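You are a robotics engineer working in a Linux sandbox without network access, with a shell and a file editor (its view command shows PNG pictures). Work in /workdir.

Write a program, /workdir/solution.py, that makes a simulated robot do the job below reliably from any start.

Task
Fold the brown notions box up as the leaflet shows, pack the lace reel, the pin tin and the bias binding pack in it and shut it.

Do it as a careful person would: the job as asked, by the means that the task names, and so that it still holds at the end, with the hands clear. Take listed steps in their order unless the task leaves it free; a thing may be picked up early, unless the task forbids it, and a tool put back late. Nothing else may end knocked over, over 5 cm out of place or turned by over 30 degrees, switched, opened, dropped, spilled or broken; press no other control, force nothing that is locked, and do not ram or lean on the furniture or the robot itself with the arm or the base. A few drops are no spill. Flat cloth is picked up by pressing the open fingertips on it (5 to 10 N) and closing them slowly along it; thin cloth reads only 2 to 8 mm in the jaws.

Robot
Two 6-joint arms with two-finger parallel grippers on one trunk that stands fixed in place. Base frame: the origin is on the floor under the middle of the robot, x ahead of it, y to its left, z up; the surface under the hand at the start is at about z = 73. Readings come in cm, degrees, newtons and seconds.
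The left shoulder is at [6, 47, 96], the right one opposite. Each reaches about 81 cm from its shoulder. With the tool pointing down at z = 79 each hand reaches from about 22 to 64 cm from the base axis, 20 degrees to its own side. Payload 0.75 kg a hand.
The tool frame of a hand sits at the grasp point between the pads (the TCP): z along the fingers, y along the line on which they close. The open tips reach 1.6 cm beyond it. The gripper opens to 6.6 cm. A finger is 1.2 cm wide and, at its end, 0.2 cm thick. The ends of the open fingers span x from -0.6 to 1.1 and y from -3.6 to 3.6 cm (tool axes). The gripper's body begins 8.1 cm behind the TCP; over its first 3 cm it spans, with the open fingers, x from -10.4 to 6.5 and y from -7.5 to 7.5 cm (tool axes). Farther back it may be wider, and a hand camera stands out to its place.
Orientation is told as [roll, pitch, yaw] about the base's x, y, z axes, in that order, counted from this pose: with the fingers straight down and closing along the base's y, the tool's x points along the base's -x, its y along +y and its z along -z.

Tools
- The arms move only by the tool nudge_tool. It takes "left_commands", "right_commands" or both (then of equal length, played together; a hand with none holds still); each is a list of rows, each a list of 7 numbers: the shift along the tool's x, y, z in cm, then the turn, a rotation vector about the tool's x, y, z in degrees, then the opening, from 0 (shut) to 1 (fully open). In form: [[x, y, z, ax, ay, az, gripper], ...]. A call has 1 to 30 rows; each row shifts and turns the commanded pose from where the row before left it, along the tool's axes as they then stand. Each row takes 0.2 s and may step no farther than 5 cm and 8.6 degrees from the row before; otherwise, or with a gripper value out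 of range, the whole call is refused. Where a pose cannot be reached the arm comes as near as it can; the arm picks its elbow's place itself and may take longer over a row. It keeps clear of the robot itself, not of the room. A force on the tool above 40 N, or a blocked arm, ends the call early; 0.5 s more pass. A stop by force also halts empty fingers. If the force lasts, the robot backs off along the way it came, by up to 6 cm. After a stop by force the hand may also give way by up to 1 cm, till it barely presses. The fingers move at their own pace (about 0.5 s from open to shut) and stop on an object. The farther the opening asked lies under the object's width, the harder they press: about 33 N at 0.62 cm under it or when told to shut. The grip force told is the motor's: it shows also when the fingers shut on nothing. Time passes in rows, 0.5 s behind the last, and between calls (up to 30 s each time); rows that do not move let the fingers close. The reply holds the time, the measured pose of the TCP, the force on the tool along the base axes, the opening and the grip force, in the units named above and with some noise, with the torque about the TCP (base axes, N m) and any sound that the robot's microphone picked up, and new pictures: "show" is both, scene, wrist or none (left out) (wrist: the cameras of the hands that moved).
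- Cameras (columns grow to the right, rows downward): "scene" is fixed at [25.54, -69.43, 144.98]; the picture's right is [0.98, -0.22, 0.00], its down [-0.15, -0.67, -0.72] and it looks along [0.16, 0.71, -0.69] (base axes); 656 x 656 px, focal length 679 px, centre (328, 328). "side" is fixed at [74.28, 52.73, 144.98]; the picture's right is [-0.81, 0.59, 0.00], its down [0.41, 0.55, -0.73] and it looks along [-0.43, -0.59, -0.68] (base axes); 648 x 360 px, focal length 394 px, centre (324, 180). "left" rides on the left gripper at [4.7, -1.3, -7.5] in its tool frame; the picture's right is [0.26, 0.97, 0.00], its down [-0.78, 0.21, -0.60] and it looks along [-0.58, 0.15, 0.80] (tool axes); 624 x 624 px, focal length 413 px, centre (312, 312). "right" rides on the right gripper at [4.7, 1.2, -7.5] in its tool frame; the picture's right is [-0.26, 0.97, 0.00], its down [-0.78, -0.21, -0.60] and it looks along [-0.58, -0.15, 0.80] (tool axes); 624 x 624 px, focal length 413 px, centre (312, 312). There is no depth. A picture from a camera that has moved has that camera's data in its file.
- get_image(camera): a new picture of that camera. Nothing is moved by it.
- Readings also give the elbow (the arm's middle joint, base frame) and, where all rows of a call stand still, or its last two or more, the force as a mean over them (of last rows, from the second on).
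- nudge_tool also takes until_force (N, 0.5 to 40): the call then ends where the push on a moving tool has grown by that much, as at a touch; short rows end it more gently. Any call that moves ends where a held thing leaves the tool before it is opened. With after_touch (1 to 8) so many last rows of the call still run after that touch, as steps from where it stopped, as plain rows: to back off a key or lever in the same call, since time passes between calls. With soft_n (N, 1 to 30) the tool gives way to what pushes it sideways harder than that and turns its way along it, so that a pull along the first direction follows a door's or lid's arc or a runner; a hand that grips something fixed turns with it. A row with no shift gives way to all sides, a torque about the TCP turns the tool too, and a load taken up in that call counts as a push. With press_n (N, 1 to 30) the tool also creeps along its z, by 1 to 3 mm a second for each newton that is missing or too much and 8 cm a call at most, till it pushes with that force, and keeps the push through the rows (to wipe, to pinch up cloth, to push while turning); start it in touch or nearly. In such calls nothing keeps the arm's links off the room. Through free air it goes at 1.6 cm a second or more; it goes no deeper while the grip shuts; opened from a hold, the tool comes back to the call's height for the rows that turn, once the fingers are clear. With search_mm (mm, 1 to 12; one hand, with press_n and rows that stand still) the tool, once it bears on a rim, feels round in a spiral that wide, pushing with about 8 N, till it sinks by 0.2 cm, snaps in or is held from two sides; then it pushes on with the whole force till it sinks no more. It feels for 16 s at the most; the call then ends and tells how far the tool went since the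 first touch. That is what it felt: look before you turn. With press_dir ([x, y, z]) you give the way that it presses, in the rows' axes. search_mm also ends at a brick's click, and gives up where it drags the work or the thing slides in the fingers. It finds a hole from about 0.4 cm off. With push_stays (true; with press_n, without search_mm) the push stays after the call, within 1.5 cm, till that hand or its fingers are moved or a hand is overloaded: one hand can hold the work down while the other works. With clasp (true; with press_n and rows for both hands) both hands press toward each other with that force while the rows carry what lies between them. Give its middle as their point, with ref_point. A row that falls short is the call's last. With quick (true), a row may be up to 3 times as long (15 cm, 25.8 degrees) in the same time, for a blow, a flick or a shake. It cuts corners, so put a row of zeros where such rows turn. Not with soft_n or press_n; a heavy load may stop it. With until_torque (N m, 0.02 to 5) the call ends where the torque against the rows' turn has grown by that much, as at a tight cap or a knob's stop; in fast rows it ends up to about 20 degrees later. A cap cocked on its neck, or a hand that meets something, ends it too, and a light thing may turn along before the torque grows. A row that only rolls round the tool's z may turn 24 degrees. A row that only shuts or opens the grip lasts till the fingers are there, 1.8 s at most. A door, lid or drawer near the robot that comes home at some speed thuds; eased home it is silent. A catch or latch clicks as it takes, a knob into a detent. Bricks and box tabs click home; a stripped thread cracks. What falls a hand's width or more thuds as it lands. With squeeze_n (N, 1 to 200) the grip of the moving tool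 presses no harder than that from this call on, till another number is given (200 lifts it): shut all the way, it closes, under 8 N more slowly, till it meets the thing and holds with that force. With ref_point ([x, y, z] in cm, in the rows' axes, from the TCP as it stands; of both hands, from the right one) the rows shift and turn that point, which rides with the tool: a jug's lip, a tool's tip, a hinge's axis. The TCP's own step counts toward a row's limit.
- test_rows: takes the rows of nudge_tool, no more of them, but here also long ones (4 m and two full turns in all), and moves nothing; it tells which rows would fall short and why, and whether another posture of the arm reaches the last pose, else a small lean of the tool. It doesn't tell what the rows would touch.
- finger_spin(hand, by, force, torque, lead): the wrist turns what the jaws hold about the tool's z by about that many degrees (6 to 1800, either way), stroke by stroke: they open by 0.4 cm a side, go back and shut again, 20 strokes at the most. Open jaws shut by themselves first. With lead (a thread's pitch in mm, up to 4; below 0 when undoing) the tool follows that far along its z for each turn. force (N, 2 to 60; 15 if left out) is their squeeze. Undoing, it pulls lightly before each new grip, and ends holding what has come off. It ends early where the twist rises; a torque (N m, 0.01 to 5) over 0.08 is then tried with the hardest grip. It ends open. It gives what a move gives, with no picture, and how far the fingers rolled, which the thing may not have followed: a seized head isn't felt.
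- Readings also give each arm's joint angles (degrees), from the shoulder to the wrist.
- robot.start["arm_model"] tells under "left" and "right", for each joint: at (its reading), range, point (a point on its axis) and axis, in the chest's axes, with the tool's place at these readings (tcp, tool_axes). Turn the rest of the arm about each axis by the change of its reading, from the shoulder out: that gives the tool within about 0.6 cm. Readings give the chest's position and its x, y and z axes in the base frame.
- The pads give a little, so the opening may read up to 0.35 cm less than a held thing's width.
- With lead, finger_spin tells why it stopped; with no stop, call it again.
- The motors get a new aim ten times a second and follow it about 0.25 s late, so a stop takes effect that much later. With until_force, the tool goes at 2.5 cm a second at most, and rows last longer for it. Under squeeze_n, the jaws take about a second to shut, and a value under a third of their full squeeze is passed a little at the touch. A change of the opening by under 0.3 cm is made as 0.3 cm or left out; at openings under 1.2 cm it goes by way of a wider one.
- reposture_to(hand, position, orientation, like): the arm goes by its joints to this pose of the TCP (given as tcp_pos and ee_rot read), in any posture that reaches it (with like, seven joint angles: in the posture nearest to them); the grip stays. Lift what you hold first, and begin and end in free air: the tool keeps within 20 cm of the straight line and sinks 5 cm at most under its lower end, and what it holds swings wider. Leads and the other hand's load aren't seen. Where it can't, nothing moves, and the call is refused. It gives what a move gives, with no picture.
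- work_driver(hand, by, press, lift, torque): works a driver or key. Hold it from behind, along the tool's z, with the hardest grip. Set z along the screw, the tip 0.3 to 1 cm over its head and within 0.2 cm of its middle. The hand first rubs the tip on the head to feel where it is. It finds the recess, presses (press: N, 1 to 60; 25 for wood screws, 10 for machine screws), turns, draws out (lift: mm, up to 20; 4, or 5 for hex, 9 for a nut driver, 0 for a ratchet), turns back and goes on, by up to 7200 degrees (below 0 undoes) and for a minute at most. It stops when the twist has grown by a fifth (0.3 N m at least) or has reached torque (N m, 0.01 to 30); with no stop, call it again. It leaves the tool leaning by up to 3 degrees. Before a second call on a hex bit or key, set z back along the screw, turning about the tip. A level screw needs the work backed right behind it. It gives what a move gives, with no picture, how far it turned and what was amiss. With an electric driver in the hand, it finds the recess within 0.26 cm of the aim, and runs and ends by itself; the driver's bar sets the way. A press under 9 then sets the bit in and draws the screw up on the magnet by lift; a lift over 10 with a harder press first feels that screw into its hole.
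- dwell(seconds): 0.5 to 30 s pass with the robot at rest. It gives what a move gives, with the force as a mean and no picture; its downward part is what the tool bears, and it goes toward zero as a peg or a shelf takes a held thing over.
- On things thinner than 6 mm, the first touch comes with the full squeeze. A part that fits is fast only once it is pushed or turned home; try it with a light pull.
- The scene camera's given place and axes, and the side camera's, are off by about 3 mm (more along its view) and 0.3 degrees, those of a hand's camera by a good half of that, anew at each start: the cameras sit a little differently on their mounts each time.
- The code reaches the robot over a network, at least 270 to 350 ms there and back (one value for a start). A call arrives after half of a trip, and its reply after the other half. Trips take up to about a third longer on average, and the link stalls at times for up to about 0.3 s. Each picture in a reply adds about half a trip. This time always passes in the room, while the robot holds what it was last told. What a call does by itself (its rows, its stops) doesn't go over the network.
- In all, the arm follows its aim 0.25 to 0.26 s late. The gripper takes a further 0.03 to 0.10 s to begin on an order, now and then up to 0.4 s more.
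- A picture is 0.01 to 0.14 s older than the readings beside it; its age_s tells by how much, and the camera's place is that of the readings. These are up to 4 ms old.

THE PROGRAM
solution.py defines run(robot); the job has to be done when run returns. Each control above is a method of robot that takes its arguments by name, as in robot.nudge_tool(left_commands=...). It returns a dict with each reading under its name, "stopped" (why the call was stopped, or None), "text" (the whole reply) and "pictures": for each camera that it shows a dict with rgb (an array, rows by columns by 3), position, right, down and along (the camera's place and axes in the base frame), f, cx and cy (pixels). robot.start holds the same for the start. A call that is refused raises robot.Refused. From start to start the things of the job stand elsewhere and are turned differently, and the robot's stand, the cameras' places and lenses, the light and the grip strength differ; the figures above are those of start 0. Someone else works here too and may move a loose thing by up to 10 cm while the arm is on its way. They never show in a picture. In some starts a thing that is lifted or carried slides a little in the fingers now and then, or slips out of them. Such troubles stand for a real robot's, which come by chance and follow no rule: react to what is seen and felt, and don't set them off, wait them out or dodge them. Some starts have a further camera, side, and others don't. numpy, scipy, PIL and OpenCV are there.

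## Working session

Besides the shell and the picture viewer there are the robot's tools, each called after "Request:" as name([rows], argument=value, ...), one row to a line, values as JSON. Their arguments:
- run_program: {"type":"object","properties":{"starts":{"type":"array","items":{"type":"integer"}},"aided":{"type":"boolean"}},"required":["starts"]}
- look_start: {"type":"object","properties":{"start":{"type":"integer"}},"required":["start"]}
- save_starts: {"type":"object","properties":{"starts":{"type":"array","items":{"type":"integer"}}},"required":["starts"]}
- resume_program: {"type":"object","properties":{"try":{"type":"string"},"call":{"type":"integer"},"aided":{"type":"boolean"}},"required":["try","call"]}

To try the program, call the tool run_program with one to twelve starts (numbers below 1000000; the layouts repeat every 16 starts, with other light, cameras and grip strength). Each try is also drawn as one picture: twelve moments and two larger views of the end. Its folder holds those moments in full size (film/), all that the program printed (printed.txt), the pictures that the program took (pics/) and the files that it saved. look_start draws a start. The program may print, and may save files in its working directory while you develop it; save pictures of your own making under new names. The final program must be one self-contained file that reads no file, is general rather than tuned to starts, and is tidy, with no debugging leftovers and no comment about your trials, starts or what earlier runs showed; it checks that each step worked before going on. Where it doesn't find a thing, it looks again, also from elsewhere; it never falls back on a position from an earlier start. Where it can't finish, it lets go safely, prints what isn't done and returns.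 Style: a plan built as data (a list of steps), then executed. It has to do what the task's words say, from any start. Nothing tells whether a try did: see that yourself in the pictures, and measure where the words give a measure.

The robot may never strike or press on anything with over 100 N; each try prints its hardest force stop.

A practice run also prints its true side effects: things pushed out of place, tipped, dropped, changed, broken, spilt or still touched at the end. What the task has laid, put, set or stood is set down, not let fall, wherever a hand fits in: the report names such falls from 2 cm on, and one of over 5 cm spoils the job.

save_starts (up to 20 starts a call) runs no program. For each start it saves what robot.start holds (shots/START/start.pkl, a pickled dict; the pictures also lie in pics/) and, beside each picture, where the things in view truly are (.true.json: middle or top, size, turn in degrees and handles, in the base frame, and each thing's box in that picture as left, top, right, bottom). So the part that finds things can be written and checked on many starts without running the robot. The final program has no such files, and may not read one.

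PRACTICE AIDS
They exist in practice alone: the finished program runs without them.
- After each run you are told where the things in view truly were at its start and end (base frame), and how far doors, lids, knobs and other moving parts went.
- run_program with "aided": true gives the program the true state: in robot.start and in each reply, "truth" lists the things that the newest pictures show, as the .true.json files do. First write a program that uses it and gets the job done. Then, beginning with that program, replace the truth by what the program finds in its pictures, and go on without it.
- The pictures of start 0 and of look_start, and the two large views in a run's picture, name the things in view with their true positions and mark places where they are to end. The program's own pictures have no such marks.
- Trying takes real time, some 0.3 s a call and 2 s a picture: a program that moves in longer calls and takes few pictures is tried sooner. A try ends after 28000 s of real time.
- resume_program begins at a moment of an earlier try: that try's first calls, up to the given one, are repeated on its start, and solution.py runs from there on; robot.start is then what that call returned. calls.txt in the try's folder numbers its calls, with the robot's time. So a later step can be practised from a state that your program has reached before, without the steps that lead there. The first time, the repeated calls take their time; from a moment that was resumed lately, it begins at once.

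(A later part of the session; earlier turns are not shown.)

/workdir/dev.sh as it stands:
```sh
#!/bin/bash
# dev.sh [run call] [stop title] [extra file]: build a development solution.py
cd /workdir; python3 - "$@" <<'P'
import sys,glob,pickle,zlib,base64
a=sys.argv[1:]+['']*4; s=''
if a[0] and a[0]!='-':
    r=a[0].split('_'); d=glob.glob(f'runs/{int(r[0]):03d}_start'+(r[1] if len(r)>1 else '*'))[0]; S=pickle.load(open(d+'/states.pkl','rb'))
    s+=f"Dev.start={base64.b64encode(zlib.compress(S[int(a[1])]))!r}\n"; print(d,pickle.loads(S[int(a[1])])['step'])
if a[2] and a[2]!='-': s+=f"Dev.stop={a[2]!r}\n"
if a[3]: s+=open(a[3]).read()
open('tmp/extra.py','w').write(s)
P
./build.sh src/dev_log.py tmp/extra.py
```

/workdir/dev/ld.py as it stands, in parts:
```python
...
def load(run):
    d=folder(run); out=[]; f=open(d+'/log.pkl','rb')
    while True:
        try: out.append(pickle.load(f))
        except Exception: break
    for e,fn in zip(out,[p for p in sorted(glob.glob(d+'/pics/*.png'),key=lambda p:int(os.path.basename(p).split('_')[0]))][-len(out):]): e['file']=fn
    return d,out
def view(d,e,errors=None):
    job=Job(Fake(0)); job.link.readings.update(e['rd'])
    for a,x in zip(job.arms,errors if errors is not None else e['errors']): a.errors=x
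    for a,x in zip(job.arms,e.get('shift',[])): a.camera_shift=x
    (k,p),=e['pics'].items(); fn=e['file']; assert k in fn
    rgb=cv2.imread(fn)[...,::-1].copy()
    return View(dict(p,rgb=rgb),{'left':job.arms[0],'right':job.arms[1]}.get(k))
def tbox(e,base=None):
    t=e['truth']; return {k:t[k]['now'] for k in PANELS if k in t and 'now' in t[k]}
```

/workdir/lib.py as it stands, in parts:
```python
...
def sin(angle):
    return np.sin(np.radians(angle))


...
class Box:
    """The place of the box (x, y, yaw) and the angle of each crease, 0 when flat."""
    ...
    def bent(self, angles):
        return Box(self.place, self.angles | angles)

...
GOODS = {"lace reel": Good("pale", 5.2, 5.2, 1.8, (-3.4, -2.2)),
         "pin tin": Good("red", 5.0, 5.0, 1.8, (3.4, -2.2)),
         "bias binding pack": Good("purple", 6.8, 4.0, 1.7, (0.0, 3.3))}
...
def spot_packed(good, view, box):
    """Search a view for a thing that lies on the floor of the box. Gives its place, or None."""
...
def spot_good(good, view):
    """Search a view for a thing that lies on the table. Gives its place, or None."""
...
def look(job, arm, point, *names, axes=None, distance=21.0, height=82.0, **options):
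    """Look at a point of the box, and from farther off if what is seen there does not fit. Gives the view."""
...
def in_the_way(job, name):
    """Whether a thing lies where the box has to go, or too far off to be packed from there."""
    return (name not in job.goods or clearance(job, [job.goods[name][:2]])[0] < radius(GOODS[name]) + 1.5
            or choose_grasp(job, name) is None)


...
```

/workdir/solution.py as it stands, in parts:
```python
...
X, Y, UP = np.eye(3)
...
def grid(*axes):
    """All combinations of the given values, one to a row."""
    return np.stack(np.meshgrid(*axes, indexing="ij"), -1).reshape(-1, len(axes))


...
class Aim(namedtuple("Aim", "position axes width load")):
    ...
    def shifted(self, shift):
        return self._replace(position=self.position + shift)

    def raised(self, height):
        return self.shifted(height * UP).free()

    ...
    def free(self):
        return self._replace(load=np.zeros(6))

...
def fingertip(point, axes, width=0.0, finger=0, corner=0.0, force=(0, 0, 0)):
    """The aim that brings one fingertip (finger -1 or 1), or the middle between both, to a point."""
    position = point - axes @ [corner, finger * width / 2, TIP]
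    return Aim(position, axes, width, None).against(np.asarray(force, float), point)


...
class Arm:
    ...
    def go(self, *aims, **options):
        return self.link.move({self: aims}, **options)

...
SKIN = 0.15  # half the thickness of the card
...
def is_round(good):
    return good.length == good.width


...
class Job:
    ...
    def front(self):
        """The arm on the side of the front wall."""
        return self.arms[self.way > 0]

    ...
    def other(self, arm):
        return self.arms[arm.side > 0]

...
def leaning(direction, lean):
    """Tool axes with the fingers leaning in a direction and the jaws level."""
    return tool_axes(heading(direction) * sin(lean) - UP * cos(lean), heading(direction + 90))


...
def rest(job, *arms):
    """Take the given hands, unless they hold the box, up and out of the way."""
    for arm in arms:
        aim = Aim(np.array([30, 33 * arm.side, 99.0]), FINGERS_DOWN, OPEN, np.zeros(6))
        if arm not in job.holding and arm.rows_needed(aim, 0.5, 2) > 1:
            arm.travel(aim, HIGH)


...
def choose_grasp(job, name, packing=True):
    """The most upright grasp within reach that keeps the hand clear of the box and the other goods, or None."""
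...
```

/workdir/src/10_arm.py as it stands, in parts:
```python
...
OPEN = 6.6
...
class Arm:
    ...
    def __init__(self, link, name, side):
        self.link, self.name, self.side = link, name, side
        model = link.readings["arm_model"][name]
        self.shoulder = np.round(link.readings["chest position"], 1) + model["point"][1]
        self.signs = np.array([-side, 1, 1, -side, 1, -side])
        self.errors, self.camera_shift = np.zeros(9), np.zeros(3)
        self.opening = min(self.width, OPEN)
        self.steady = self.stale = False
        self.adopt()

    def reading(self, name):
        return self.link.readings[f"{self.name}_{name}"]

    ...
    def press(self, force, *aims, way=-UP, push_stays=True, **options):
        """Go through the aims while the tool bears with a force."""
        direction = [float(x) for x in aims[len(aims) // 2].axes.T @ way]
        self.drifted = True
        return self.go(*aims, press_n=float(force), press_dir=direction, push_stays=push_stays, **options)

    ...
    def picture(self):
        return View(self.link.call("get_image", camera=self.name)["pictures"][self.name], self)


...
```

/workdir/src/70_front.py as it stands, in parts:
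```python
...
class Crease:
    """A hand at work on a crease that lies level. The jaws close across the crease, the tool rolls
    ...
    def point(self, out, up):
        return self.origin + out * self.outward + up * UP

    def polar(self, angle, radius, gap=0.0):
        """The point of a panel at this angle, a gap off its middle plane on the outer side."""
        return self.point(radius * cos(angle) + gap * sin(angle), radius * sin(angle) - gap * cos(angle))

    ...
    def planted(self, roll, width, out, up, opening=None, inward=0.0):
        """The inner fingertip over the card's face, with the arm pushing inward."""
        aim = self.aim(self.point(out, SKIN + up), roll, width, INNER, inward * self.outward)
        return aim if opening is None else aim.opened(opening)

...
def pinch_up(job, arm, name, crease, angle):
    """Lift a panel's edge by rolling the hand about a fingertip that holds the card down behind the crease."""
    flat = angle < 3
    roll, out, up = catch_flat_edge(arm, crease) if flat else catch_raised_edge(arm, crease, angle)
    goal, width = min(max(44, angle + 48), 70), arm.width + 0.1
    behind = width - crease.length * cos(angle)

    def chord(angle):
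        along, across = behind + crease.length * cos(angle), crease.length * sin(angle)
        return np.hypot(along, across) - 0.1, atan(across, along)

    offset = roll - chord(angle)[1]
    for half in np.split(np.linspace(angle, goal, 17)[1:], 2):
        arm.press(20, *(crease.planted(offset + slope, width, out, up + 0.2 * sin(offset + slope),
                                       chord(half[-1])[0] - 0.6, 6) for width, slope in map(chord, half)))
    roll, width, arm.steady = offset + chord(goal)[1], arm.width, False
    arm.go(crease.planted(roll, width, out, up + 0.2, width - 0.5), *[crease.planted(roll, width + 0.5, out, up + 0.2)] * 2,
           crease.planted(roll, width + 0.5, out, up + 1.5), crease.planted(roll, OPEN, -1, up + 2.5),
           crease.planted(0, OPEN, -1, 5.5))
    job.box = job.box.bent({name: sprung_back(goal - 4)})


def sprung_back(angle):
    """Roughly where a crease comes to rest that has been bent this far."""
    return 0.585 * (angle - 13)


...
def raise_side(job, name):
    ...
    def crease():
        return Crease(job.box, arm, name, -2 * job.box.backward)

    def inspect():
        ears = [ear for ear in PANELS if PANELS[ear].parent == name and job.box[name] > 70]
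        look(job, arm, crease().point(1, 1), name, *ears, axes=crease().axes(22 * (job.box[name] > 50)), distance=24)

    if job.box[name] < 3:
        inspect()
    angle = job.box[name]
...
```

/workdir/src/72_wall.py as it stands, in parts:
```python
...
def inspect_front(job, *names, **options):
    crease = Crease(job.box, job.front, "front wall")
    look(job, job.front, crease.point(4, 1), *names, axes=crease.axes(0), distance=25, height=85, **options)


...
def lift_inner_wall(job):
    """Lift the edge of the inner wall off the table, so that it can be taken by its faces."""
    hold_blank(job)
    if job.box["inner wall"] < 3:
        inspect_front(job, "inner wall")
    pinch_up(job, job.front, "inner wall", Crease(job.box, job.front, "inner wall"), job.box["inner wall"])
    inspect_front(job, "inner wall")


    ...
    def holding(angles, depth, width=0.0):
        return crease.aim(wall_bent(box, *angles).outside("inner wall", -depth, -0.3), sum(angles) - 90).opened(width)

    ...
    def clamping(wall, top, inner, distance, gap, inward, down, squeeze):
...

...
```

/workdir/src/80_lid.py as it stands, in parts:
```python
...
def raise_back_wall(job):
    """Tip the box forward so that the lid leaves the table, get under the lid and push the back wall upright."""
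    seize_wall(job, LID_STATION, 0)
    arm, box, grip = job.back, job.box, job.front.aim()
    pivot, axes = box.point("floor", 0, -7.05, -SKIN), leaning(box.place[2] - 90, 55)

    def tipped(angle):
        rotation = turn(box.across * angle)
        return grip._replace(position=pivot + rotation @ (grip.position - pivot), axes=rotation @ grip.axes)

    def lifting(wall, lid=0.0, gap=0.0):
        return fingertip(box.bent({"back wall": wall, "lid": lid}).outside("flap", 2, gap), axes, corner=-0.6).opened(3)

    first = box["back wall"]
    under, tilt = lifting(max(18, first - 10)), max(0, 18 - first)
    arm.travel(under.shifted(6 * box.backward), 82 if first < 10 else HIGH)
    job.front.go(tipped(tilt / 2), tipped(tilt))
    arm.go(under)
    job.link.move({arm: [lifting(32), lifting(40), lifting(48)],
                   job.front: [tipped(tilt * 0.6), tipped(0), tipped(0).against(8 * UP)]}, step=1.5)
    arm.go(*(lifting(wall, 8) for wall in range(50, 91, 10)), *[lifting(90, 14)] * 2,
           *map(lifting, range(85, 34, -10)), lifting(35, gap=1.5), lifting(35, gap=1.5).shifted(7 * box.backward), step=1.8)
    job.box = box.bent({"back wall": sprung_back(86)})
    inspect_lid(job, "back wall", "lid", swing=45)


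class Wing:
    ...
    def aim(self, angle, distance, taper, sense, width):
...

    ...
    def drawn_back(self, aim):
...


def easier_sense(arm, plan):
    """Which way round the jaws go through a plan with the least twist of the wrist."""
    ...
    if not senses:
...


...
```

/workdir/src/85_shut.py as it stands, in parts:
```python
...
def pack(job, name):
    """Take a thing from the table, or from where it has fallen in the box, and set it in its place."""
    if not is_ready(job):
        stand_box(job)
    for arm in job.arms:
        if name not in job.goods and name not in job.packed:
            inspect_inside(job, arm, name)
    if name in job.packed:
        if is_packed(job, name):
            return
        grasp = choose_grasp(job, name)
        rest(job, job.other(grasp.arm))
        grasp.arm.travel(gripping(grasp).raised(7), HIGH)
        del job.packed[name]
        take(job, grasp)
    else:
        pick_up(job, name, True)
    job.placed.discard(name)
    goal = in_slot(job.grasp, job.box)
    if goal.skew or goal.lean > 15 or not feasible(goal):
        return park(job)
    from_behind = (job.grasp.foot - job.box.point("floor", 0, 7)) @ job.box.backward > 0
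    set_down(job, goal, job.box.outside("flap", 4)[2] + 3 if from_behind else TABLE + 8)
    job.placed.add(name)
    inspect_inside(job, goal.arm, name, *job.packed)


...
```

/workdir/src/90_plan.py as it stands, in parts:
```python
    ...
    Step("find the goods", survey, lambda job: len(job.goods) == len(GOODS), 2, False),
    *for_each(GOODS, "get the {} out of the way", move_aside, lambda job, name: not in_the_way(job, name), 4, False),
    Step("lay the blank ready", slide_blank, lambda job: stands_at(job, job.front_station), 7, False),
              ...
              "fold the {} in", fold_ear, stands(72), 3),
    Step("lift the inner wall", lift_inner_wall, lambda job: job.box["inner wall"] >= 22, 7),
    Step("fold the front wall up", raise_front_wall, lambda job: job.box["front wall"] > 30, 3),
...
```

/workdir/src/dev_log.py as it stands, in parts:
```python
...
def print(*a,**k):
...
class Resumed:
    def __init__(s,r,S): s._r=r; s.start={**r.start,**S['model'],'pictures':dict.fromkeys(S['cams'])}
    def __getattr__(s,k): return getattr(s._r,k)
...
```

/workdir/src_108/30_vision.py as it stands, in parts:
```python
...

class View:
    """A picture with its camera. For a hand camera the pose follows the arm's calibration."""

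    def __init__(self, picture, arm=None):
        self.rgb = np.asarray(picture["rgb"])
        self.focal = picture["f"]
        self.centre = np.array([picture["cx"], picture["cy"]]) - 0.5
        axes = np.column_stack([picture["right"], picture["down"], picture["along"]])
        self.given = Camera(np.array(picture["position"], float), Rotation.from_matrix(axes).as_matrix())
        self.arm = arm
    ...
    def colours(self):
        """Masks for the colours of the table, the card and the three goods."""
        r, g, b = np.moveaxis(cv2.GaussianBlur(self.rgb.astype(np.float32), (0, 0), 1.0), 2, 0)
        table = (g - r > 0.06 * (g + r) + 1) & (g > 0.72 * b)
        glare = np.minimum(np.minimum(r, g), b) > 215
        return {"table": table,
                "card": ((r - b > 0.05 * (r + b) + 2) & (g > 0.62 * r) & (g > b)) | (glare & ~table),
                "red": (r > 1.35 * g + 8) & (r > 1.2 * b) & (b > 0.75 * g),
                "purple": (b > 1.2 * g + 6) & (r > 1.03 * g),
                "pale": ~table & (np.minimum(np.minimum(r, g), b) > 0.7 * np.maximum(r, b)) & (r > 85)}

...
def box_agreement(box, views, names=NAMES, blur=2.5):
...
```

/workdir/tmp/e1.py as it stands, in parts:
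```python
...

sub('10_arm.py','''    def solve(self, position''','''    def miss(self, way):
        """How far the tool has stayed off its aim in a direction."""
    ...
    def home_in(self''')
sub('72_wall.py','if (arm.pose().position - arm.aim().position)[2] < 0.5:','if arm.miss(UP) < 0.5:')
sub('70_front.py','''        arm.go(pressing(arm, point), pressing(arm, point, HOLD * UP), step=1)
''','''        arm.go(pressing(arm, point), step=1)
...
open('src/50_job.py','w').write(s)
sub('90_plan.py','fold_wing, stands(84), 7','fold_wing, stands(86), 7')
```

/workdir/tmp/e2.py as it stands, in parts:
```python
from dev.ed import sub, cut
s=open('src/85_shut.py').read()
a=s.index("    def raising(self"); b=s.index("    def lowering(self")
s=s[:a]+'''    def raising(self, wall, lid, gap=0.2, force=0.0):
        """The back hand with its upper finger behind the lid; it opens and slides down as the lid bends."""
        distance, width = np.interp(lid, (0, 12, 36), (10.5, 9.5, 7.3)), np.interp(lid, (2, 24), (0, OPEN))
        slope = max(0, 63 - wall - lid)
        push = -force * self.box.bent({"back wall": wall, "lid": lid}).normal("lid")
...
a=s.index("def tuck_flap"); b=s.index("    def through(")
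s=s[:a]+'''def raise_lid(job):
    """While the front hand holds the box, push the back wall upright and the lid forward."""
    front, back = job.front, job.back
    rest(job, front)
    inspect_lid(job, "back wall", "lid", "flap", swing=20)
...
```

View /workdir/tmp/s.png

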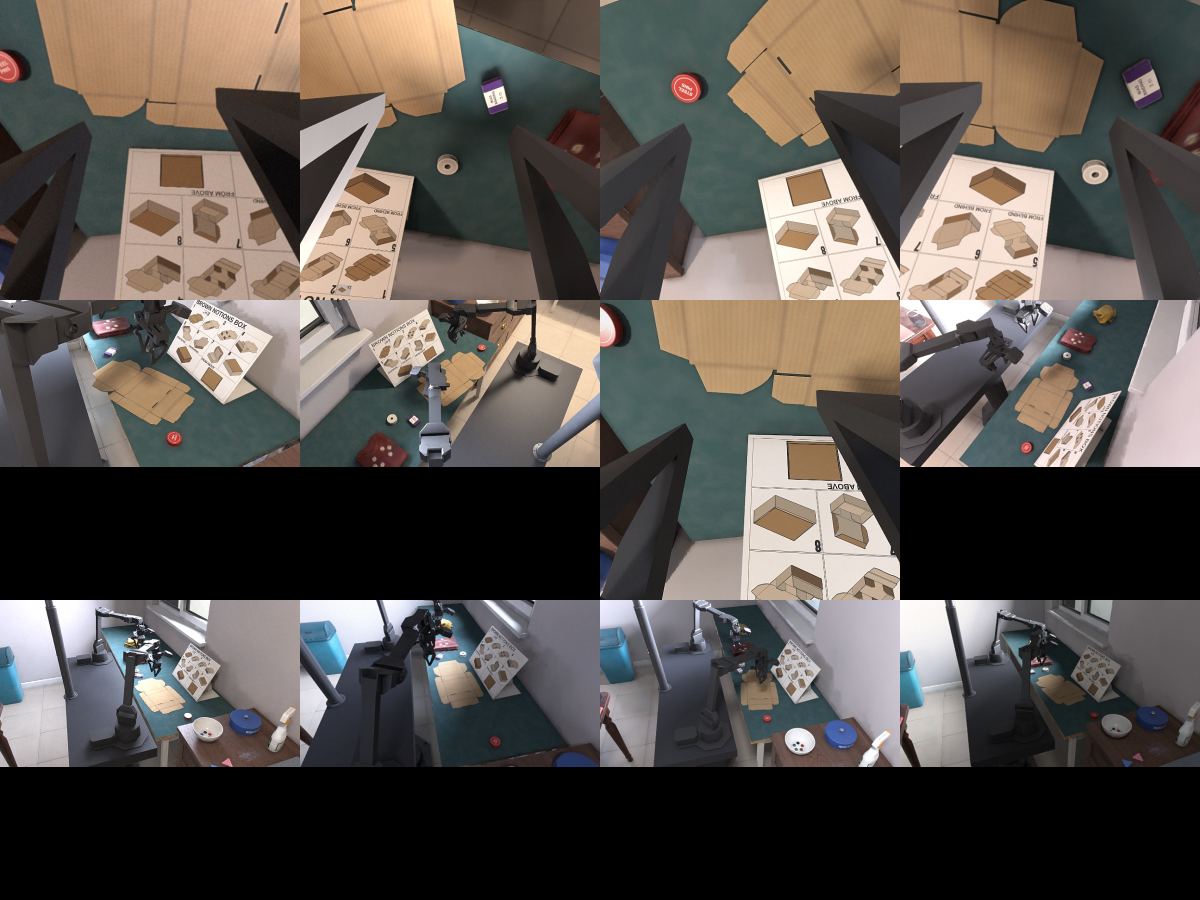

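```bash
cd /workdir; cp -r src src_128; cat > tmp/e.py <<'E'
from dev.ed import sub, cut
sub('10_arm.py','''        self.errors, self.camera_shift = np.zeros(9), np.zeros(3)
''','''        self.errors, self.camera_shift = np.zeros(9), np.zeros(3)
        self.balance = colour_balance(link.readings["pictures"][name]["rgb"])
''')
sub('30_vision.py','''class View:
    """A picture''','''def channels(rgb):
    return np.moveaxis(cv2.GaussianBlur(np.float32(rgb), (0, 0), 1.0), 2, 0)


def colour_balance(rgb):
    """Gains for red, green and blue that take out a warm cast, judged by the blue-green table in a picture."""
    r, g, b = channels(rgb)
    greenish = (g > 1.04 * r) & (g > 0.72 * b) & (b > 0.75 * g) & (g > 40)
    if greenish.mean() < 0.05:
        return np.ones(3)
    red, blue = r[greenish] / g[greenish], b[greenish] / g[greenish]
    table = red < np.percentile(red, 10) + 0.06
    return np.clip([0.75 / np.median(red[table]), 1, 1.03 / np.median(blue[table])], (0.9, 1, 1), (1, 1, 1.12))


class View:
    """A picture''')
sub('30_vision.py','''        r, g, b = np.moveaxis(cv2.GaussianBlur(self.rgb.astype(np.float32), (0, 0), 1.0), 2, 0)
''','''        r, g, b = channels(self.rgb * self.arm.balance if self.arm else self.rgb)
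''')
sub('70_front.py','''    offset = roll - chord(angle)[1]
    for half in np.split(np.linspace(angle, goal, 17)[1:], 2):
        arm.press(20, *(crease.planted(offset + slope, width, out, up + 0.2 * sin(offset + slope),
                                       chord(half[-1])[0] - 0.6, 6) for width, slope in map(chord, half)))
''','''    offset = roll - chord(angle)[1]
    job.box = job.box.bent({name: angle if angle > 16 else 0})
    for half in np.split(np.linspace(angle, goal, 17)[1:], 2):
        arm.press(20, *(crease.planted(offset + slope, width, out, up + 0.2 * sin(offset + slope),
                                       chord(half[-1])[0] - 0.6, 6) for width, slope in map(chord, half)))
        if arm.reading("gripper_force") > 1:
            job.box = job.box.bent({name: sprung_back(goal - 4)})
''')
sub('70_front.py','''           crease.planted(0, OPEN, -1, 5.5))
    job.box = job.box.bent({name: sprung_back(goal - 4)})
''','''           crease.planted(0, OPEN, -1, 5.5))


def if_lifted(job, name):
    """A slight rise hardly shows from above, so a panel counts as flat until the fingers have felt it come up."""
    return [name] if job.box[name] else []
''')
sub('70_front.py','''        look(job, arm, crease().point(1, 1), name, *ears, axes=crease().axes(22 * (job.box[name] > 50)), distance=24)

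    if job.box[name] < 3:
''','''        look(job, arm, crease().point(1, 1), *if_lifted(job, name), *ears,
             axes=crease().axes(22 * (job.box[name] > 50)), distance=24)

    if job.box[name] < 3 or job.troubled:
''')
sub('72_wall.py','''    if job.box["inner wall"] < 3:
        inspect_front(job, "inner wall")
    pinch_up(job, job.front, "inner wall", Crease(job.box, job.front, "inner wall"), job.box["inner wall"])
    inspect_front(job, "inner wall")
''','''    if job.box["inner wall"] < 3 or job.troubled:
        inspect_front(job, *if_lifted(job, "inner wall"))
    pinch_up(job, job.front, "inner wall", Crease(job.box, job.front, "inner wall"), job.box["inner wall"])
    inspect_front(job, *if_lifted(job, "inner wall"))
''')
sub('90_plan.py','not in_the_way(job, name), 4, False)','not in_the_way(job, name), 7, False)')
sub('90_plan.py','job.box["inner wall"] >= 22, 7)','job.box["inner wall"] >= 22, 10)')
sub('dev_log.py',"'pictures':dict.fromkeys(S['cams'])}","'pictures':dict.fromkeys(S['cams'],{'rgb':np.zeros((9,9,3))})}")
E
python3 tmp/e.py 2>&1 || PYTHONPATH=. python3 tmp/e.py; ./build.sh; ls runs/128_start60/pics | head -5; cat dev/t2.py | head -20
cat > tmp/a.py <<'E'
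import sys,re; sys.path.insert(0,'dev')
from ld import *
for d in sorted(glob.glob('runs/128_*')+glob.glob('runs/113_start10')+glob.glob('runs/113_start6')):
    d,L=load(d); s=int(d.split('start')[1]); bal={}
    for k in ('left','right'):
        f=sorted(glob.glob(f'{d}/pics/*_{k}.png'))[0]; bal[k]=colour_balance(cv2.imread(f)[...,::-1])
    res=np.zeros((2,6),int)
    for e in L:
        k=list(e['pics'])[0]
        if k not in bal or (bal[k]==1).all() : continue
        for i,b in enumerate((np.ones(3),bal[k])):
            v=view(d,e); v.arm.balance=b
            if e['tag'].startswith(('find the goods','get','pack')):
              for j,(name,good) in enumerate(GOODS.items()):
                t=e['truth'].get(name)
                if t is None: continue
                p=spot_packed(good,v,Box(*e['box'])) if t['centre'][2]>74.05 else spot_good(good,v)
                if p is not None: res[i,j if np.linalg.norm(p[:2]-t['centre'][:2])<1.5 else 3]+=1
            elif e['box'] and e['n']>60:
                g,c=box_agreement(Box(*e['box']).bent(tbox(e)),[v]); res[i,4]+=g; res[i,5]+=c
    print(d[5:],bal['left'],bal['right'],*res)
E
time python3 tmp/a.py
```

```text
000_left.json
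000_left.png
000_right.json
000_right.png
000_scene.json
import sys,pickle,json; sys.path.insert(0,'.')
from lib import *
np.set_printoptions(precision=1,suppress=True,linewidth=200)
class Fake:
    class Refused(Exception): pass
    def __init__(s,i): s.start=pickle.load(open(f'shots/{i}/start.pkl','rb'))
def truebox(i):
    t=json.load(open(f'shots/{i}/pics/000_scene.true.json')); t=[x for x in t['things'] if x['name']=='brown notions box'][0]; return Box([*t['centre'][:2],t['yaw']])
if __name__=='__main__':
  VW=[(0,0,0,33),(75,10,0,27),(0,15,25,29),(-75,10,0,27),(0,15,-25,29),(0,28,0,31),(-125,20,0,29),(40,-10,-15,25)]
  for i in (9,10,6):
    job=Job(Fake(i)); box=truebox(i)
    for arm in job.arms:
        spot = min((box.point("floor", 0, v) for v in (-6, 17)), key=lambda p: np.linalg.norm(p - arm.shoulder)); spot[0]=min(spot[0],44)
        print(i,arm.name,spot)
        for r,l,s,d in VW:
            a=looking_at(arm,spot,arm_axes(arm,spot,l,s,r),d); print('   ',a.position,a.position-TOOL*a.axes[:,2],arm.reaches([a]),arm.inverse(a.position,a.axes))
113_start10 [0.95 1.   1.04] [1.   1.   1.02] [    5     6     3     0  8288 11207] [    5     6     3     0  8281 11179]
113_start6 [1.   1.   1.02] [0.96 1.   1.06] [    8     4     5     0  8280 10819] [    8     4     5     0  8268 10788]
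128_start48 [1. 1. 1.] [1. 1. 1.] [0 0 0 0 0 0] [0 0 0 0 0 0]
128_start49 [1. 1. 1.] [1. 1. 1.] [0 0 0 0 0 0] [0 0 0 0 0 0]
128_start50 [1. 1. 1.] [1.   1.   1.08] [   1    6    0    0 5839 7556] [   1    6    0    0 5800 7494]
128_start51 [1. 1. 1.] [1. 1. 1.] [0 0 0 0 0 0] [0 0 0 0 0 0]
128_start52 [1. 1. 1.] [1. 1. 1.] [0 0 0 0 0 0] [0 0 0 0 0 0]
128_start53 [1. 1. 1.] [0.94 1.   1.07] [   1    5    0    0 6163 7759] [   1    5    0    0 6137 7697]
128_start54 [1. 1. 1.] [1. 1. 1.] [0 0 0 0 0 0] [0 0 0 0 0 0]
128_start56 [1. 1. 1.] [1. 1. 1.] [0 0 0 0 0 0] [0 0 0 0 0 0]
128_start60 [0.92 1.   1.1 ] [1. 1. 1.] [   5    1   11    0 2092 2639] [  27    1   16    0 2082 2640]
128_start61 [1. 1. 1.] [1.   1.   1.02] [   1    4    0    0 7918 9761] [   1    4    0    0 7910 9743]
real	0m52.680s
user	0m52.183s
sys	0m0.693s
```

```bash
cd /workdir; awk 'length>120{print FILENAME":"FNR": "length" "$0}' src/[0-9]*.py; cat > tmp/u.py <<'E'
import ast,re,collections
src=open('solution.py').read(); tree=ast.parse(src)
words=collections.Counter(re.findall(r'[A-Za-z_]\w*',src))
for n in ast.walk(tree):
    if isinstance(n,(ast.FunctionDef,ast.ClassDef)) and words[n.name]<2: print('unused def',n.name)
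    if isinstance(n,ast.FunctionDef):
        st={x.id for x in ast.walk(n) if isinstance(x,ast.Name) and isinstance(x.ctx,ast.Store)}|{a.arg for a in n.args.args+n.args.kwonlyargs}
        ld={x.id for x in ast.walk(n) if isinstance(x,ast.Name) and isinstance(x.ctx,ast.Load)}
        for v in st-ld-{'_','self'}: print('unused local',n.name,v)
for n in tree.body:
    if isinstance(n,ast.Assign):
        for x in ast.walk(n):
            if isinstance(x,ast.Name) and isinstance(x.ctx,ast.Store) and words[x.id]<2: print('unused const',x.id)
attrs_s={x.attr for x in ast.walk(tree) if isinstance(x,ast.Attribute) and isinstance(x.ctx,ast.Store)}
attrs_l={x.attr for x in ast.walk(tree) if isinstance(x,ast.Attribute) and isinstance(x.ctx,ast.Load)}
print(attrs_s-attrs_l)
E
python3 tmp/u.py; cat build.sh; sed -n 1,60p dev/dry.py
```

```text
src/37_goods.py:71: 121     return (spots[:, None] * [1, 1, 0] + grid([0], [0], [0] if is_round(good) else np.arange(0, 180, 12))).reshape(-1, 3)
src/70_front.py:177: 124     arm.go(crease.planted(roll, width, out, up + 0.2, width - 0.5), *[crease.planted(roll, width + 0.5, out, up + 0.2)] * 2,
src/70_front.py:226: 125         return crease.aim(crease.polar(angle, 4.2, SKIN + gap), 0, force=force * (crease.polar(angle, 0, 1) - crease.origin))
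src/70_front.py:283: 121     arm.go(*map(holding, np.linspace(angles[-1], 90, 10)), *[holding(90, 2.5)] * 3, holding(90, 2.5).raised(4), spin=8.2)
src/72_wall.py:128: 122         arm.go(*(clamping(*stage) for pair in zip(stages, stages[1:]) for stage in np.linspace(*pair, 3, endpoint=False)),
src/72_wall.py:160: 124     job.box = bent(90, 70, 110).bent({f"{side} {part}": 89 for side in ("left", "right") for part in ("side", "front ear")})
src/72_wall.py:250: 124         return fingertip(job.box.point("floor", 0, -6.35, 5 + height), leaning(job.box.place[2] + 90, -2), force=force * UP)
src/80_lid.py:41: 125            *map(lifting, range(85, 34, -10)), lifting(35, gap=1.5), lifting(35, gap=1.5).shifted(7 * box.backward), step=1.8)
src/80_lid.py:87: 125     arm.go(*map(holding, np.linspace(angles[-1], 62, 8)), *[holding(62, 2.5)] * 3, wing.drawn_back(holding(62, 2.5)), spin=8)
src/80_lid.py:95: 121     pinching = partial(wing.pinching, easier_sense(arm, lambda sense: [wing.pinching(sense, angle) for angle in angles]))
src/80_lid.py:129: 133            *(holding(share, first + share * (96 - first)) for share in np.linspace(0, 1, 13)), holding(1, 96), spin=8, squeeze_n=200)
unused def run
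unused def __getitem__
set()
#!/bin/bash
# build.sh [extra dev files] -> solution.py ; lib.py is the same without extras
cd /workdir; cat src/[0-9]*.py > lib.py; cat lib.py "$@" > solution.py; python3 -c "import ast;ast.parse(open('solution.py').read())"
# python3 -m dev.dry [layouts]: run the plan on an ideal robot with ideal vision
from dev.hand import *
import lib,json,glob,pickle,sys,traceback
class Ref(Exception): pass
class Ideal:
    Refused=Ref
    def __init__(s,st):
        s.start=pickle.load(open(f'shots/{st}/start.pkl','rb')); s.r={k:v for k,v in s.start.items() if k!='pictures'}; s.t=0; s.job=None; s.C={}; s.worst={}; s.tag=''
    def put(s,a,p,R,w):
        q=a.inverse(p,R,a.joints())
        if q is None: print('   unreachable command',s.tag,a.name,p); return
        j=s.job; lo=0
        if not clears_body(Aim(p+.35*X,R,0,0)) and s.tag+'B' not in s.worst: s.worst[s.tag+'B']=p.round(1)
        if j.grasp and j.grasp.arm is a: lo=GOODS[j.grasp.name].width
        elif a is j.front and j.box['front wall']>30 and (a in j.holding or s.tag.startswith(('roll','fold the back','stand','crease the n','crease the f'))): lo=.84
        s.r.update({f'{a.name}_tcp_pos':p,f'{a.name}_ee_rot':Rotation.from_matrix(R@FINGERS_DOWN).as_euler('xyz',degrees=True),f'{a.name}_joint angles':np.insert(q*a.signs,2,0),f'{a.name}_width':max(w,lo),f'{a.name}_ft_force':a.load[:3]})
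        j.link.readings.update(s.r)
    def out(s): return dict(s.r,stopped=None,text='',time_s=s.t,heard='click' if s.tag.startswith('lock') else None)
    def check(s):
        A=[Aim(*a.read_pose(),a.width,None) for a in s.job.arms]
        if np.linalg.norm(A[0].position-A[1].position)<42:
            g=gap(A[0],1,A[1],-1)
            if g[0]<s.worst.get(s.tag,(2.5,))[0]: s.worst[s.tag]=(*g,[f'{f.name}:{f.line[:70]}' for f in traceback.extract_stack() if f.name in('tuck_flap','shut_lid','press_wall_top')][-1:],(A[1].position+TIP*A[1].axes[:,2]).round(1))
    def nudge_tool(s,**k):
        n=len(k.get('left_commands') or k['right_commands']); C={a:a.read_pose() for a in s.job.arms}; C.update(getattr(s,'C',{}))
        for i in range(n):
            for a in s.job.arms:
                if f'{a.name}_commands' in k:
                    r=k[f'{a.name}_commands'][i]; p,R=C[a]; C[a]=p+R@r[:3],R@turn(r[3:6]); s.put(a,*C[a],r[6]*OPEN)
            if CHECK and i%2==0: s.check()
        for a in s.job.arms:
            if f'{a.name}_commands' in k: s.put(a,*a.forward(a.target),a.opening)
        s.C=C; s.t+=.2*n+.9; return s.out()
    def reposture_to(s,hand,position,orientation,like):
        a=s.job.arms[hand=='right']; R=Rotation.from_euler('xyz',orientation,degrees=True).as_matrix()@FINGERS_DOWN; s.C[a]=np.array(position),R; s.put(a,*s.C[a],a.opening); s.t+=1.5; return s.out()
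CHECK='-c' in sys.argv
OFF=[np.array(eval(x[2:]),float) for x in sys.argv if x.startswith('-o')]
if OFF:
    def hb(job,slack=0): job.box=job.box.moved(job.front_station+OFF[0]*[1,job.way,job.way]); lib.hold_lid(job)
    lib.hold_blank=hb
for st in [int(x) for x in sys.argv[1:] if x[0]!='-'] or range(16):
    T={}
    for f in glob.glob(f'shots/{st}/pics/*.true.json'):
        t=json.load(open(f)); t=t.get('things',t) if isinstance(t,dict) else t
        T.update({x['name']:x for x in t})
    R=Ideal(st); job=R.job=Job(R); b=T['brown notions box']; true={n:np.array([*T[n]['centre'][:2],T[n]['yaw']]) for n in GOODS}
    nameof=lambda g:[n for n in GOODS if GOODS[n].colour==g.colour][0]
    Arm.picture=lambda s:type('V',(),{'sample':lambda *a:(np.zeros(1),0)})(); Link.fixed_views=lambda s:[]
    lib.find_blank=lambda v:Box([*b['centre'][:2],b['yaw']]); job.box=lib.find_blank(0); lib.fit_calibration=lambda box,*a:box; lib.fits=lambda *a:True; lib.see=lambda job,*a,guesses=({},),**k:setattr(job,'box',job.box.bent(guesses[0])) or True
    lib.spot_good=lambda g,v:true[nameof(g)].copy(); lib.spot_packed=lambda g,v,bx:true[nameof(g)].copy() if nameof(g) in job.placed else None
    lib.bare_table=lambda v,p:np.load(f'tmp/table_{st}.npy') if glob.glob(f'tmp/table_{st}.npy') else (p[:,0]>29)&(p[:,0]<68)&(np.abs(p[:,1])<(47 if st!=6 else 55))&((p[:,1]<32)|(st!=6))
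    lib.fit_box=lambda b,*a,**k:b; lib.box_agreement=lambda b,*a:np.array([b['lid'],0.])
    sd=lib.__dict__.setdefault('_sd',lib.set_down)
    def set_down(job,goal,h): sd(job,goal,h); R.tag[0]=='g' and print(goal.name[:4],goal.foot[:2],'clear %.1f'%(clearance(job,[goal.foot])[0]-radius(GOODS[goal.name])),end='; '); true[goal.name]=np.array([*goal.foot[:2],goal.direction-goal.skew])
    lib.set_down=set_down
    co=lib.__dict__.setdefault('_co',lib.carry_out)
    def carry(job,step): R.tag=step.title; return co(job,step)
    lib.carry_out=carry
    print(st,end=' ')
    try: lib.execute(job,PLAN)
```

```bash
cd /workdir; cat > tmp/e.py <<'E'
from dev.ed import sub, cut
sub('37_goods.py','''    return (spots[:, None] * [1, 1, 0] + grid([0], [0], [0] if is_round(good) else np.arange(0, 180, 12))).reshape(-1, 3)
''','''    turns = grid([0], [0], [0] if is_round(good) else np.arange(0, 180, 12))
    return (spots[:, None] * [1, 1, 0] + turns).reshape(-1, 3)
''')
sub('70_front.py','''    arm.go(crease.planted(roll, width, out, up + 0.2, width - 0.5), *[crease.planted(roll, width + 0.5, out, up + 0.2)] * 2,
           crease.planted(roll, width + 0.5, out, up + 1.5), crease.planted(roll, OPEN, -1, up + 2.5),
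           crease.planted(0, OPEN, -1, 5.5))
''','''    arm.go(crease.planted(roll, width, out, up + 0.2, width - 0.5),
           *(crease.planted(roll, width + 0.5, out, up + lift) for lift in (0.2, 0.2, 1.5)),
           crease.planted(roll, OPEN, -1, up + 2.5), crease.planted(0, OPEN, -1, 5.5))
''')
sub('70_front.py','''        return crease.aim(crease.polar(angle, 4.2, SKIN + gap), 0, force=force * (crease.polar(angle, 0, 1) - crease.origin))
''','''        normal = crease.polar(angle, 0, 1) - crease.origin
        return crease.aim(crease.polar(angle, 4.2, SKIN + gap), 0, force=force * normal)
''')
sub('70_front.py','''    arm.go(*map(holding, np.linspace(angles[-1], 90, 10)), *[holding(90, 2.5)] * 3, holding(90, 2.5).raised(4), spin=8.2)
''','''    free = holding(90, 2.5)
    arm.go(*map(holding, np.linspace(angles[-1], 90, 10)), *[free] * 3, free.raised(4), spin=8.2)
''')
sub('72_wall.py','''        arm.go(*(clamping(*stage) for pair in zip(stages, stages[1:]) for stage in np.linspace(*pair, 3, endpoint=False)),
               clamping(*stages[-1]), step=0.6, spin=4)
''','''        steps = [stage for pair in zip(stages, stages[1:]) for stage in np.linspace(*pair, 3, endpoint=False)]
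        arm.go(*(clamping(*stage) for stage in (*steps, stages[-1])), step=0.6, spin=4)
''')
sub('72_wall.py','''    job.box = bent(90, 70, 110).bent({f"{side} {part}": 89 for side in ("left", "right") for part in ("side", "front ear")})
''','''    square = "left side", "right side", "left front ear", "right front ear"
    job.box = bent(90, 70, 110).bent(dict.fromkeys(square, 89))
''')
sub('72_wall.py','''        return fingertip(job.box.point("floor", 0, -6.35, 5 + height), leaning(job.box.place[2] + 90, -2), force=force * UP)
''','''        point = job.box.point("floor", 0, -6.35, 5 + height)
        return fingertip(point, leaning(job.box.place[2] + 90, -2), force=force * UP)
''')
sub('80_lid.py','''    arm.go(*(lifting(wall, 8) for wall in range(50, 91, 10)), *[lifting(90, 14)] * 2,
           *map(lifting, range(85, 34, -10)), lifting(35, gap=1.5), lifting(35, gap=1.5).shifted(7 * box.backward), step=1.8)
''','''    free = lifting(35, gap=1.5)
    arm.go(*(lifting(wall, 8) for wall in range(50, 91, 10)), *[lifting(90, 14)] * 2,
           *map(lifting, range(85, 34, -10)), free, free.shifted(7 * box.backward), step=1.8)
''')
sub('80_lid.py','''    arm.go(*map(holding, np.linspace(angles[-1], 62, 8)), *[holding(62, 2.5)] * 3, wing.drawn_back(holding(62, 2.5)), spin=8)
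''','''    free = holding(62, 2.5)
    arm.go(*map(holding, np.linspace(angles[-1], 62, 8)), *[free] * 3, wing.drawn_back(free), spin=8)
''')
sub('80_lid.py','''    pinching = partial(wing.pinching, easier_sense(arm, lambda sense: [wing.pinching(sense, angle) for angle in angles]))
    grip = job.front.aim()
''','''    sense = easier_sense(arm, lambda sense: [wing.pinching(sense, angle) for angle in angles])
    pinching, grip = partial(wing.pinching, sense), job.front.aim()
''')
sub('80_lid.py','''           *(holding(share, first + share * (96 - first)) for share in np.linspace(0, 1, 13)), holding(1, 96), spin=8, squeeze_n=200)
''','''           *(holding(share, first + share * (96 - first)) for share in np.linspace(0, 1, 13)), holding(1, 96),
           spin=8, squeeze_n=200)
''')
sub('85_shut.py','''        grasp = choose_grasp(job, name)
        rest(job, job.other(grasp.arm))
''','''        grasp = choose_grasp(job, name)
        rest(job, job.other(grasp.arm))
''')
E
PYTHONPATH=. python3 tmp/e.py; ./build.sh; awk 'length>120' solution.py | wc -l; time python3 -m dev.dry 2>&1 | cut -c1-220
```

```text
0
0 lace [40. 34.] clear 3.4; pin  [ 43. -37.] clear 2.5; bias [50. 35.] clear 3.1; Not done: fold the near side up; fold the far side up; fold the near front ear in; fold the far front ear in; fold the near back ear in; f
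   t=607 
1 Not done: fold the near side up; fold the far side up; fold the near front ear in; fold the far front ear in; fold the near back ear in; fold the far back ear in; lift the inner wall; fold the front wall up; roll the i
   t=540 
2 pin  [ 53. -32.] clear 3.0; bias [41. 35.] clear 3.1; Not done: fold the near side up; fold the far side up; fold the near front ear in; fold the far front ear in; fold the near back ear in; fold the far back ear in; l
   t=583 
3 pin  [ 52. -33.] clear 2.9; Not done: fold the near side up; fold the far side up; fold the near front ear in; fold the far front ear in; fold the near back ear in; fold the far back ear in; lift the inner wall; fold t
   t=559 
4 bias [60. 30.] clear 3.1; Not done: fold the near side up; fold the far side up; fold the near front ear in; fold the far front ear in; fold the near back ear in; fold the far back ear in; lift the inner wall; fold the
   t=562 
5 lace [63. 28.] clear 5.2; pin  [ 35. -38.] clear 3.1; bias [41. 35.] clear 3.1; Not done: fold the near side up; fold the far side up; fold the near front ear in; fold the far front ear in; fold the near back ear in; f
   t=615 
6 lace [57. 22.] clear 2.8; bias [63. 51.] clear 24.4; Not done: fold the near side up; fold the far side up; fold the near front ear in; fold the far front ear in; fold the near back ear in; fold the far back ear in; li
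   t=585 
7 Not done: fold the near side up; fold the far side up; fold the near front ear in; fold the far front ear in; fold the near back ear in; fold the far back ear in; lift the inner wall; fold the front wall up; roll the i
   t=540 
8 pin  [ 50. -35.] clear 2.9; bias [44. 35.] clear 3.1; Not done: fold the near side up; fold the far side up; fold the near front ear in; fold the far front ear in; fold the near back ear in; fold the far back ear in; l
   t=582 
9 pin  [ 35. -38.] clear 3.1; bias [35. 37.] clear 5.1; Not done: fold the near side up; fold the far side up; fold the near front ear in; fold the far front ear in; fold the near back ear in; fold the far back ear in; l
   t=582 
10 Not done: fold the near side up; fold the far side up; fold the near front ear in; fold the far front ear in; fold the near back ear in; fold the far back ear in; lift the inner wall; fold the front wall up; roll the 
   t=542 
11 pin  [ 57. -24.] clear 2.5; Not done: fold the near side up; fold the far side up; fold the near front ear in; fold the far front ear in; fold the near back ear in; fold the far back ear in; lift the inner wall; fold 
   t=563 
12 pin  [ 43. -37.] clear 2.5; bias [38. 35.] clear 3.1; Not done: fold the near side up; fold the far side up; fold the near front ear in; fold the far front ear in; fold the near back ear in; fold the far back ear in; 
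   t=586 
13 pin  [ 35. -38.] clear 3.1; bias [50. 35.] clear 3.1; Not done: fold the near side up; fold the far side up; fold the near front ear in; fold the far front ear in; fold the near back ear in; fold the far back ear in; 
   t=592 
14 pin  [ 35. -38.] clear 3.1; Not done: fold the near side up; fold the far side up; fold the near front ear in; fold the far front ear in; fold the near back ear in; fold the far back ear in; lift the inner wall; fold 
   t=560 
15 lace [58. 24.] clear 3.1; pin  [ 43. -37.] clear 2.5; Not done: fold the near side up; fold the far side up; fold the near front ear in; fold the far front ear in; fold the near back ear in; fold the far back ear in; 
   t=581 
real	0m32.937s
user	0m33.020s
sys	0m0.072s
```

```bash
cd /workdir; sed -i "s/f'{a.name}_ft_force':a.load\[:3\]})/f'{a.name}_ft_force':a.load[:3],f'{a.name}_gripper_force':10})/" dev/dry.py; time python3 -m dev.dry 2>&1 | cut -c1-200; ./dev.sh - - -
```

```text
0 lace [40. 34.] clear 3.4; pin  [ 43. -37.] clear 2.5; bias [50. 35.] clear 3.1; The box is folded, packed and shut.
   t=946 
1 The box is folded, packed and shut.
   t=884 
2 pin  [ 53. -32.] clear 3.0; bias [41. 35.] clear 3.1; The box is folded, packed and shut.
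   t=921 
3 pin  [ 52. -33.] clear 2.9; The box is folded, packed and shut.
   t=904 
4 bias [60. 30.] clear 3.1; The box is folded, packed and shut.
   t=901 
5 lace [63. 28.] clear 5.2; pin  [ 35. -38.] clear 3.1; bias [41. 35.] clear 3.1; The box is folded, packed and shut.
   t=955 
6 lace [57. 22.] clear 2.8; bias [63. 51.] clear 24.4; The box is folded, packed and shut.
   t=931 
7 The box is folded, packed and shut.
   t=885 
8 pin  [ 50. -35.] clear 2.9; bias [44. 35.] clear 3.1; The box is folded, packed and shut.
   t=921 
9 pin  [ 35. -38.] clear 3.1; bias [35. 37.] clear 5.1; The box is folded, packed and shut.
   t=922 
10 The box is folded, packed and shut.
   t=882 
11 pin  [ 57. -24.] clear 2.5; The box is folded, packed and shut.
   t=905 
12 pin  [ 43. -37.] clear 2.5; bias [38. 35.] clear 3.1; The box is folded, packed and shut.
   t=925 
13 pin  [ 35. -38.] clear 3.1; bias [50. 35.] clear 3.1; The box is folded, packed and shut.
   t=932 
14 pin  [ 35. -38.] clear 3.1; The box is folded, packed and shut.
   t=899 
15 lace [58. 24.] clear 3.1; pin  [ 43. -37.] clear 2.5; The box is folded, packed and shut.
   t=922 
real	0m55.095s
user	0m55.204s
sys	0m0.084s
```

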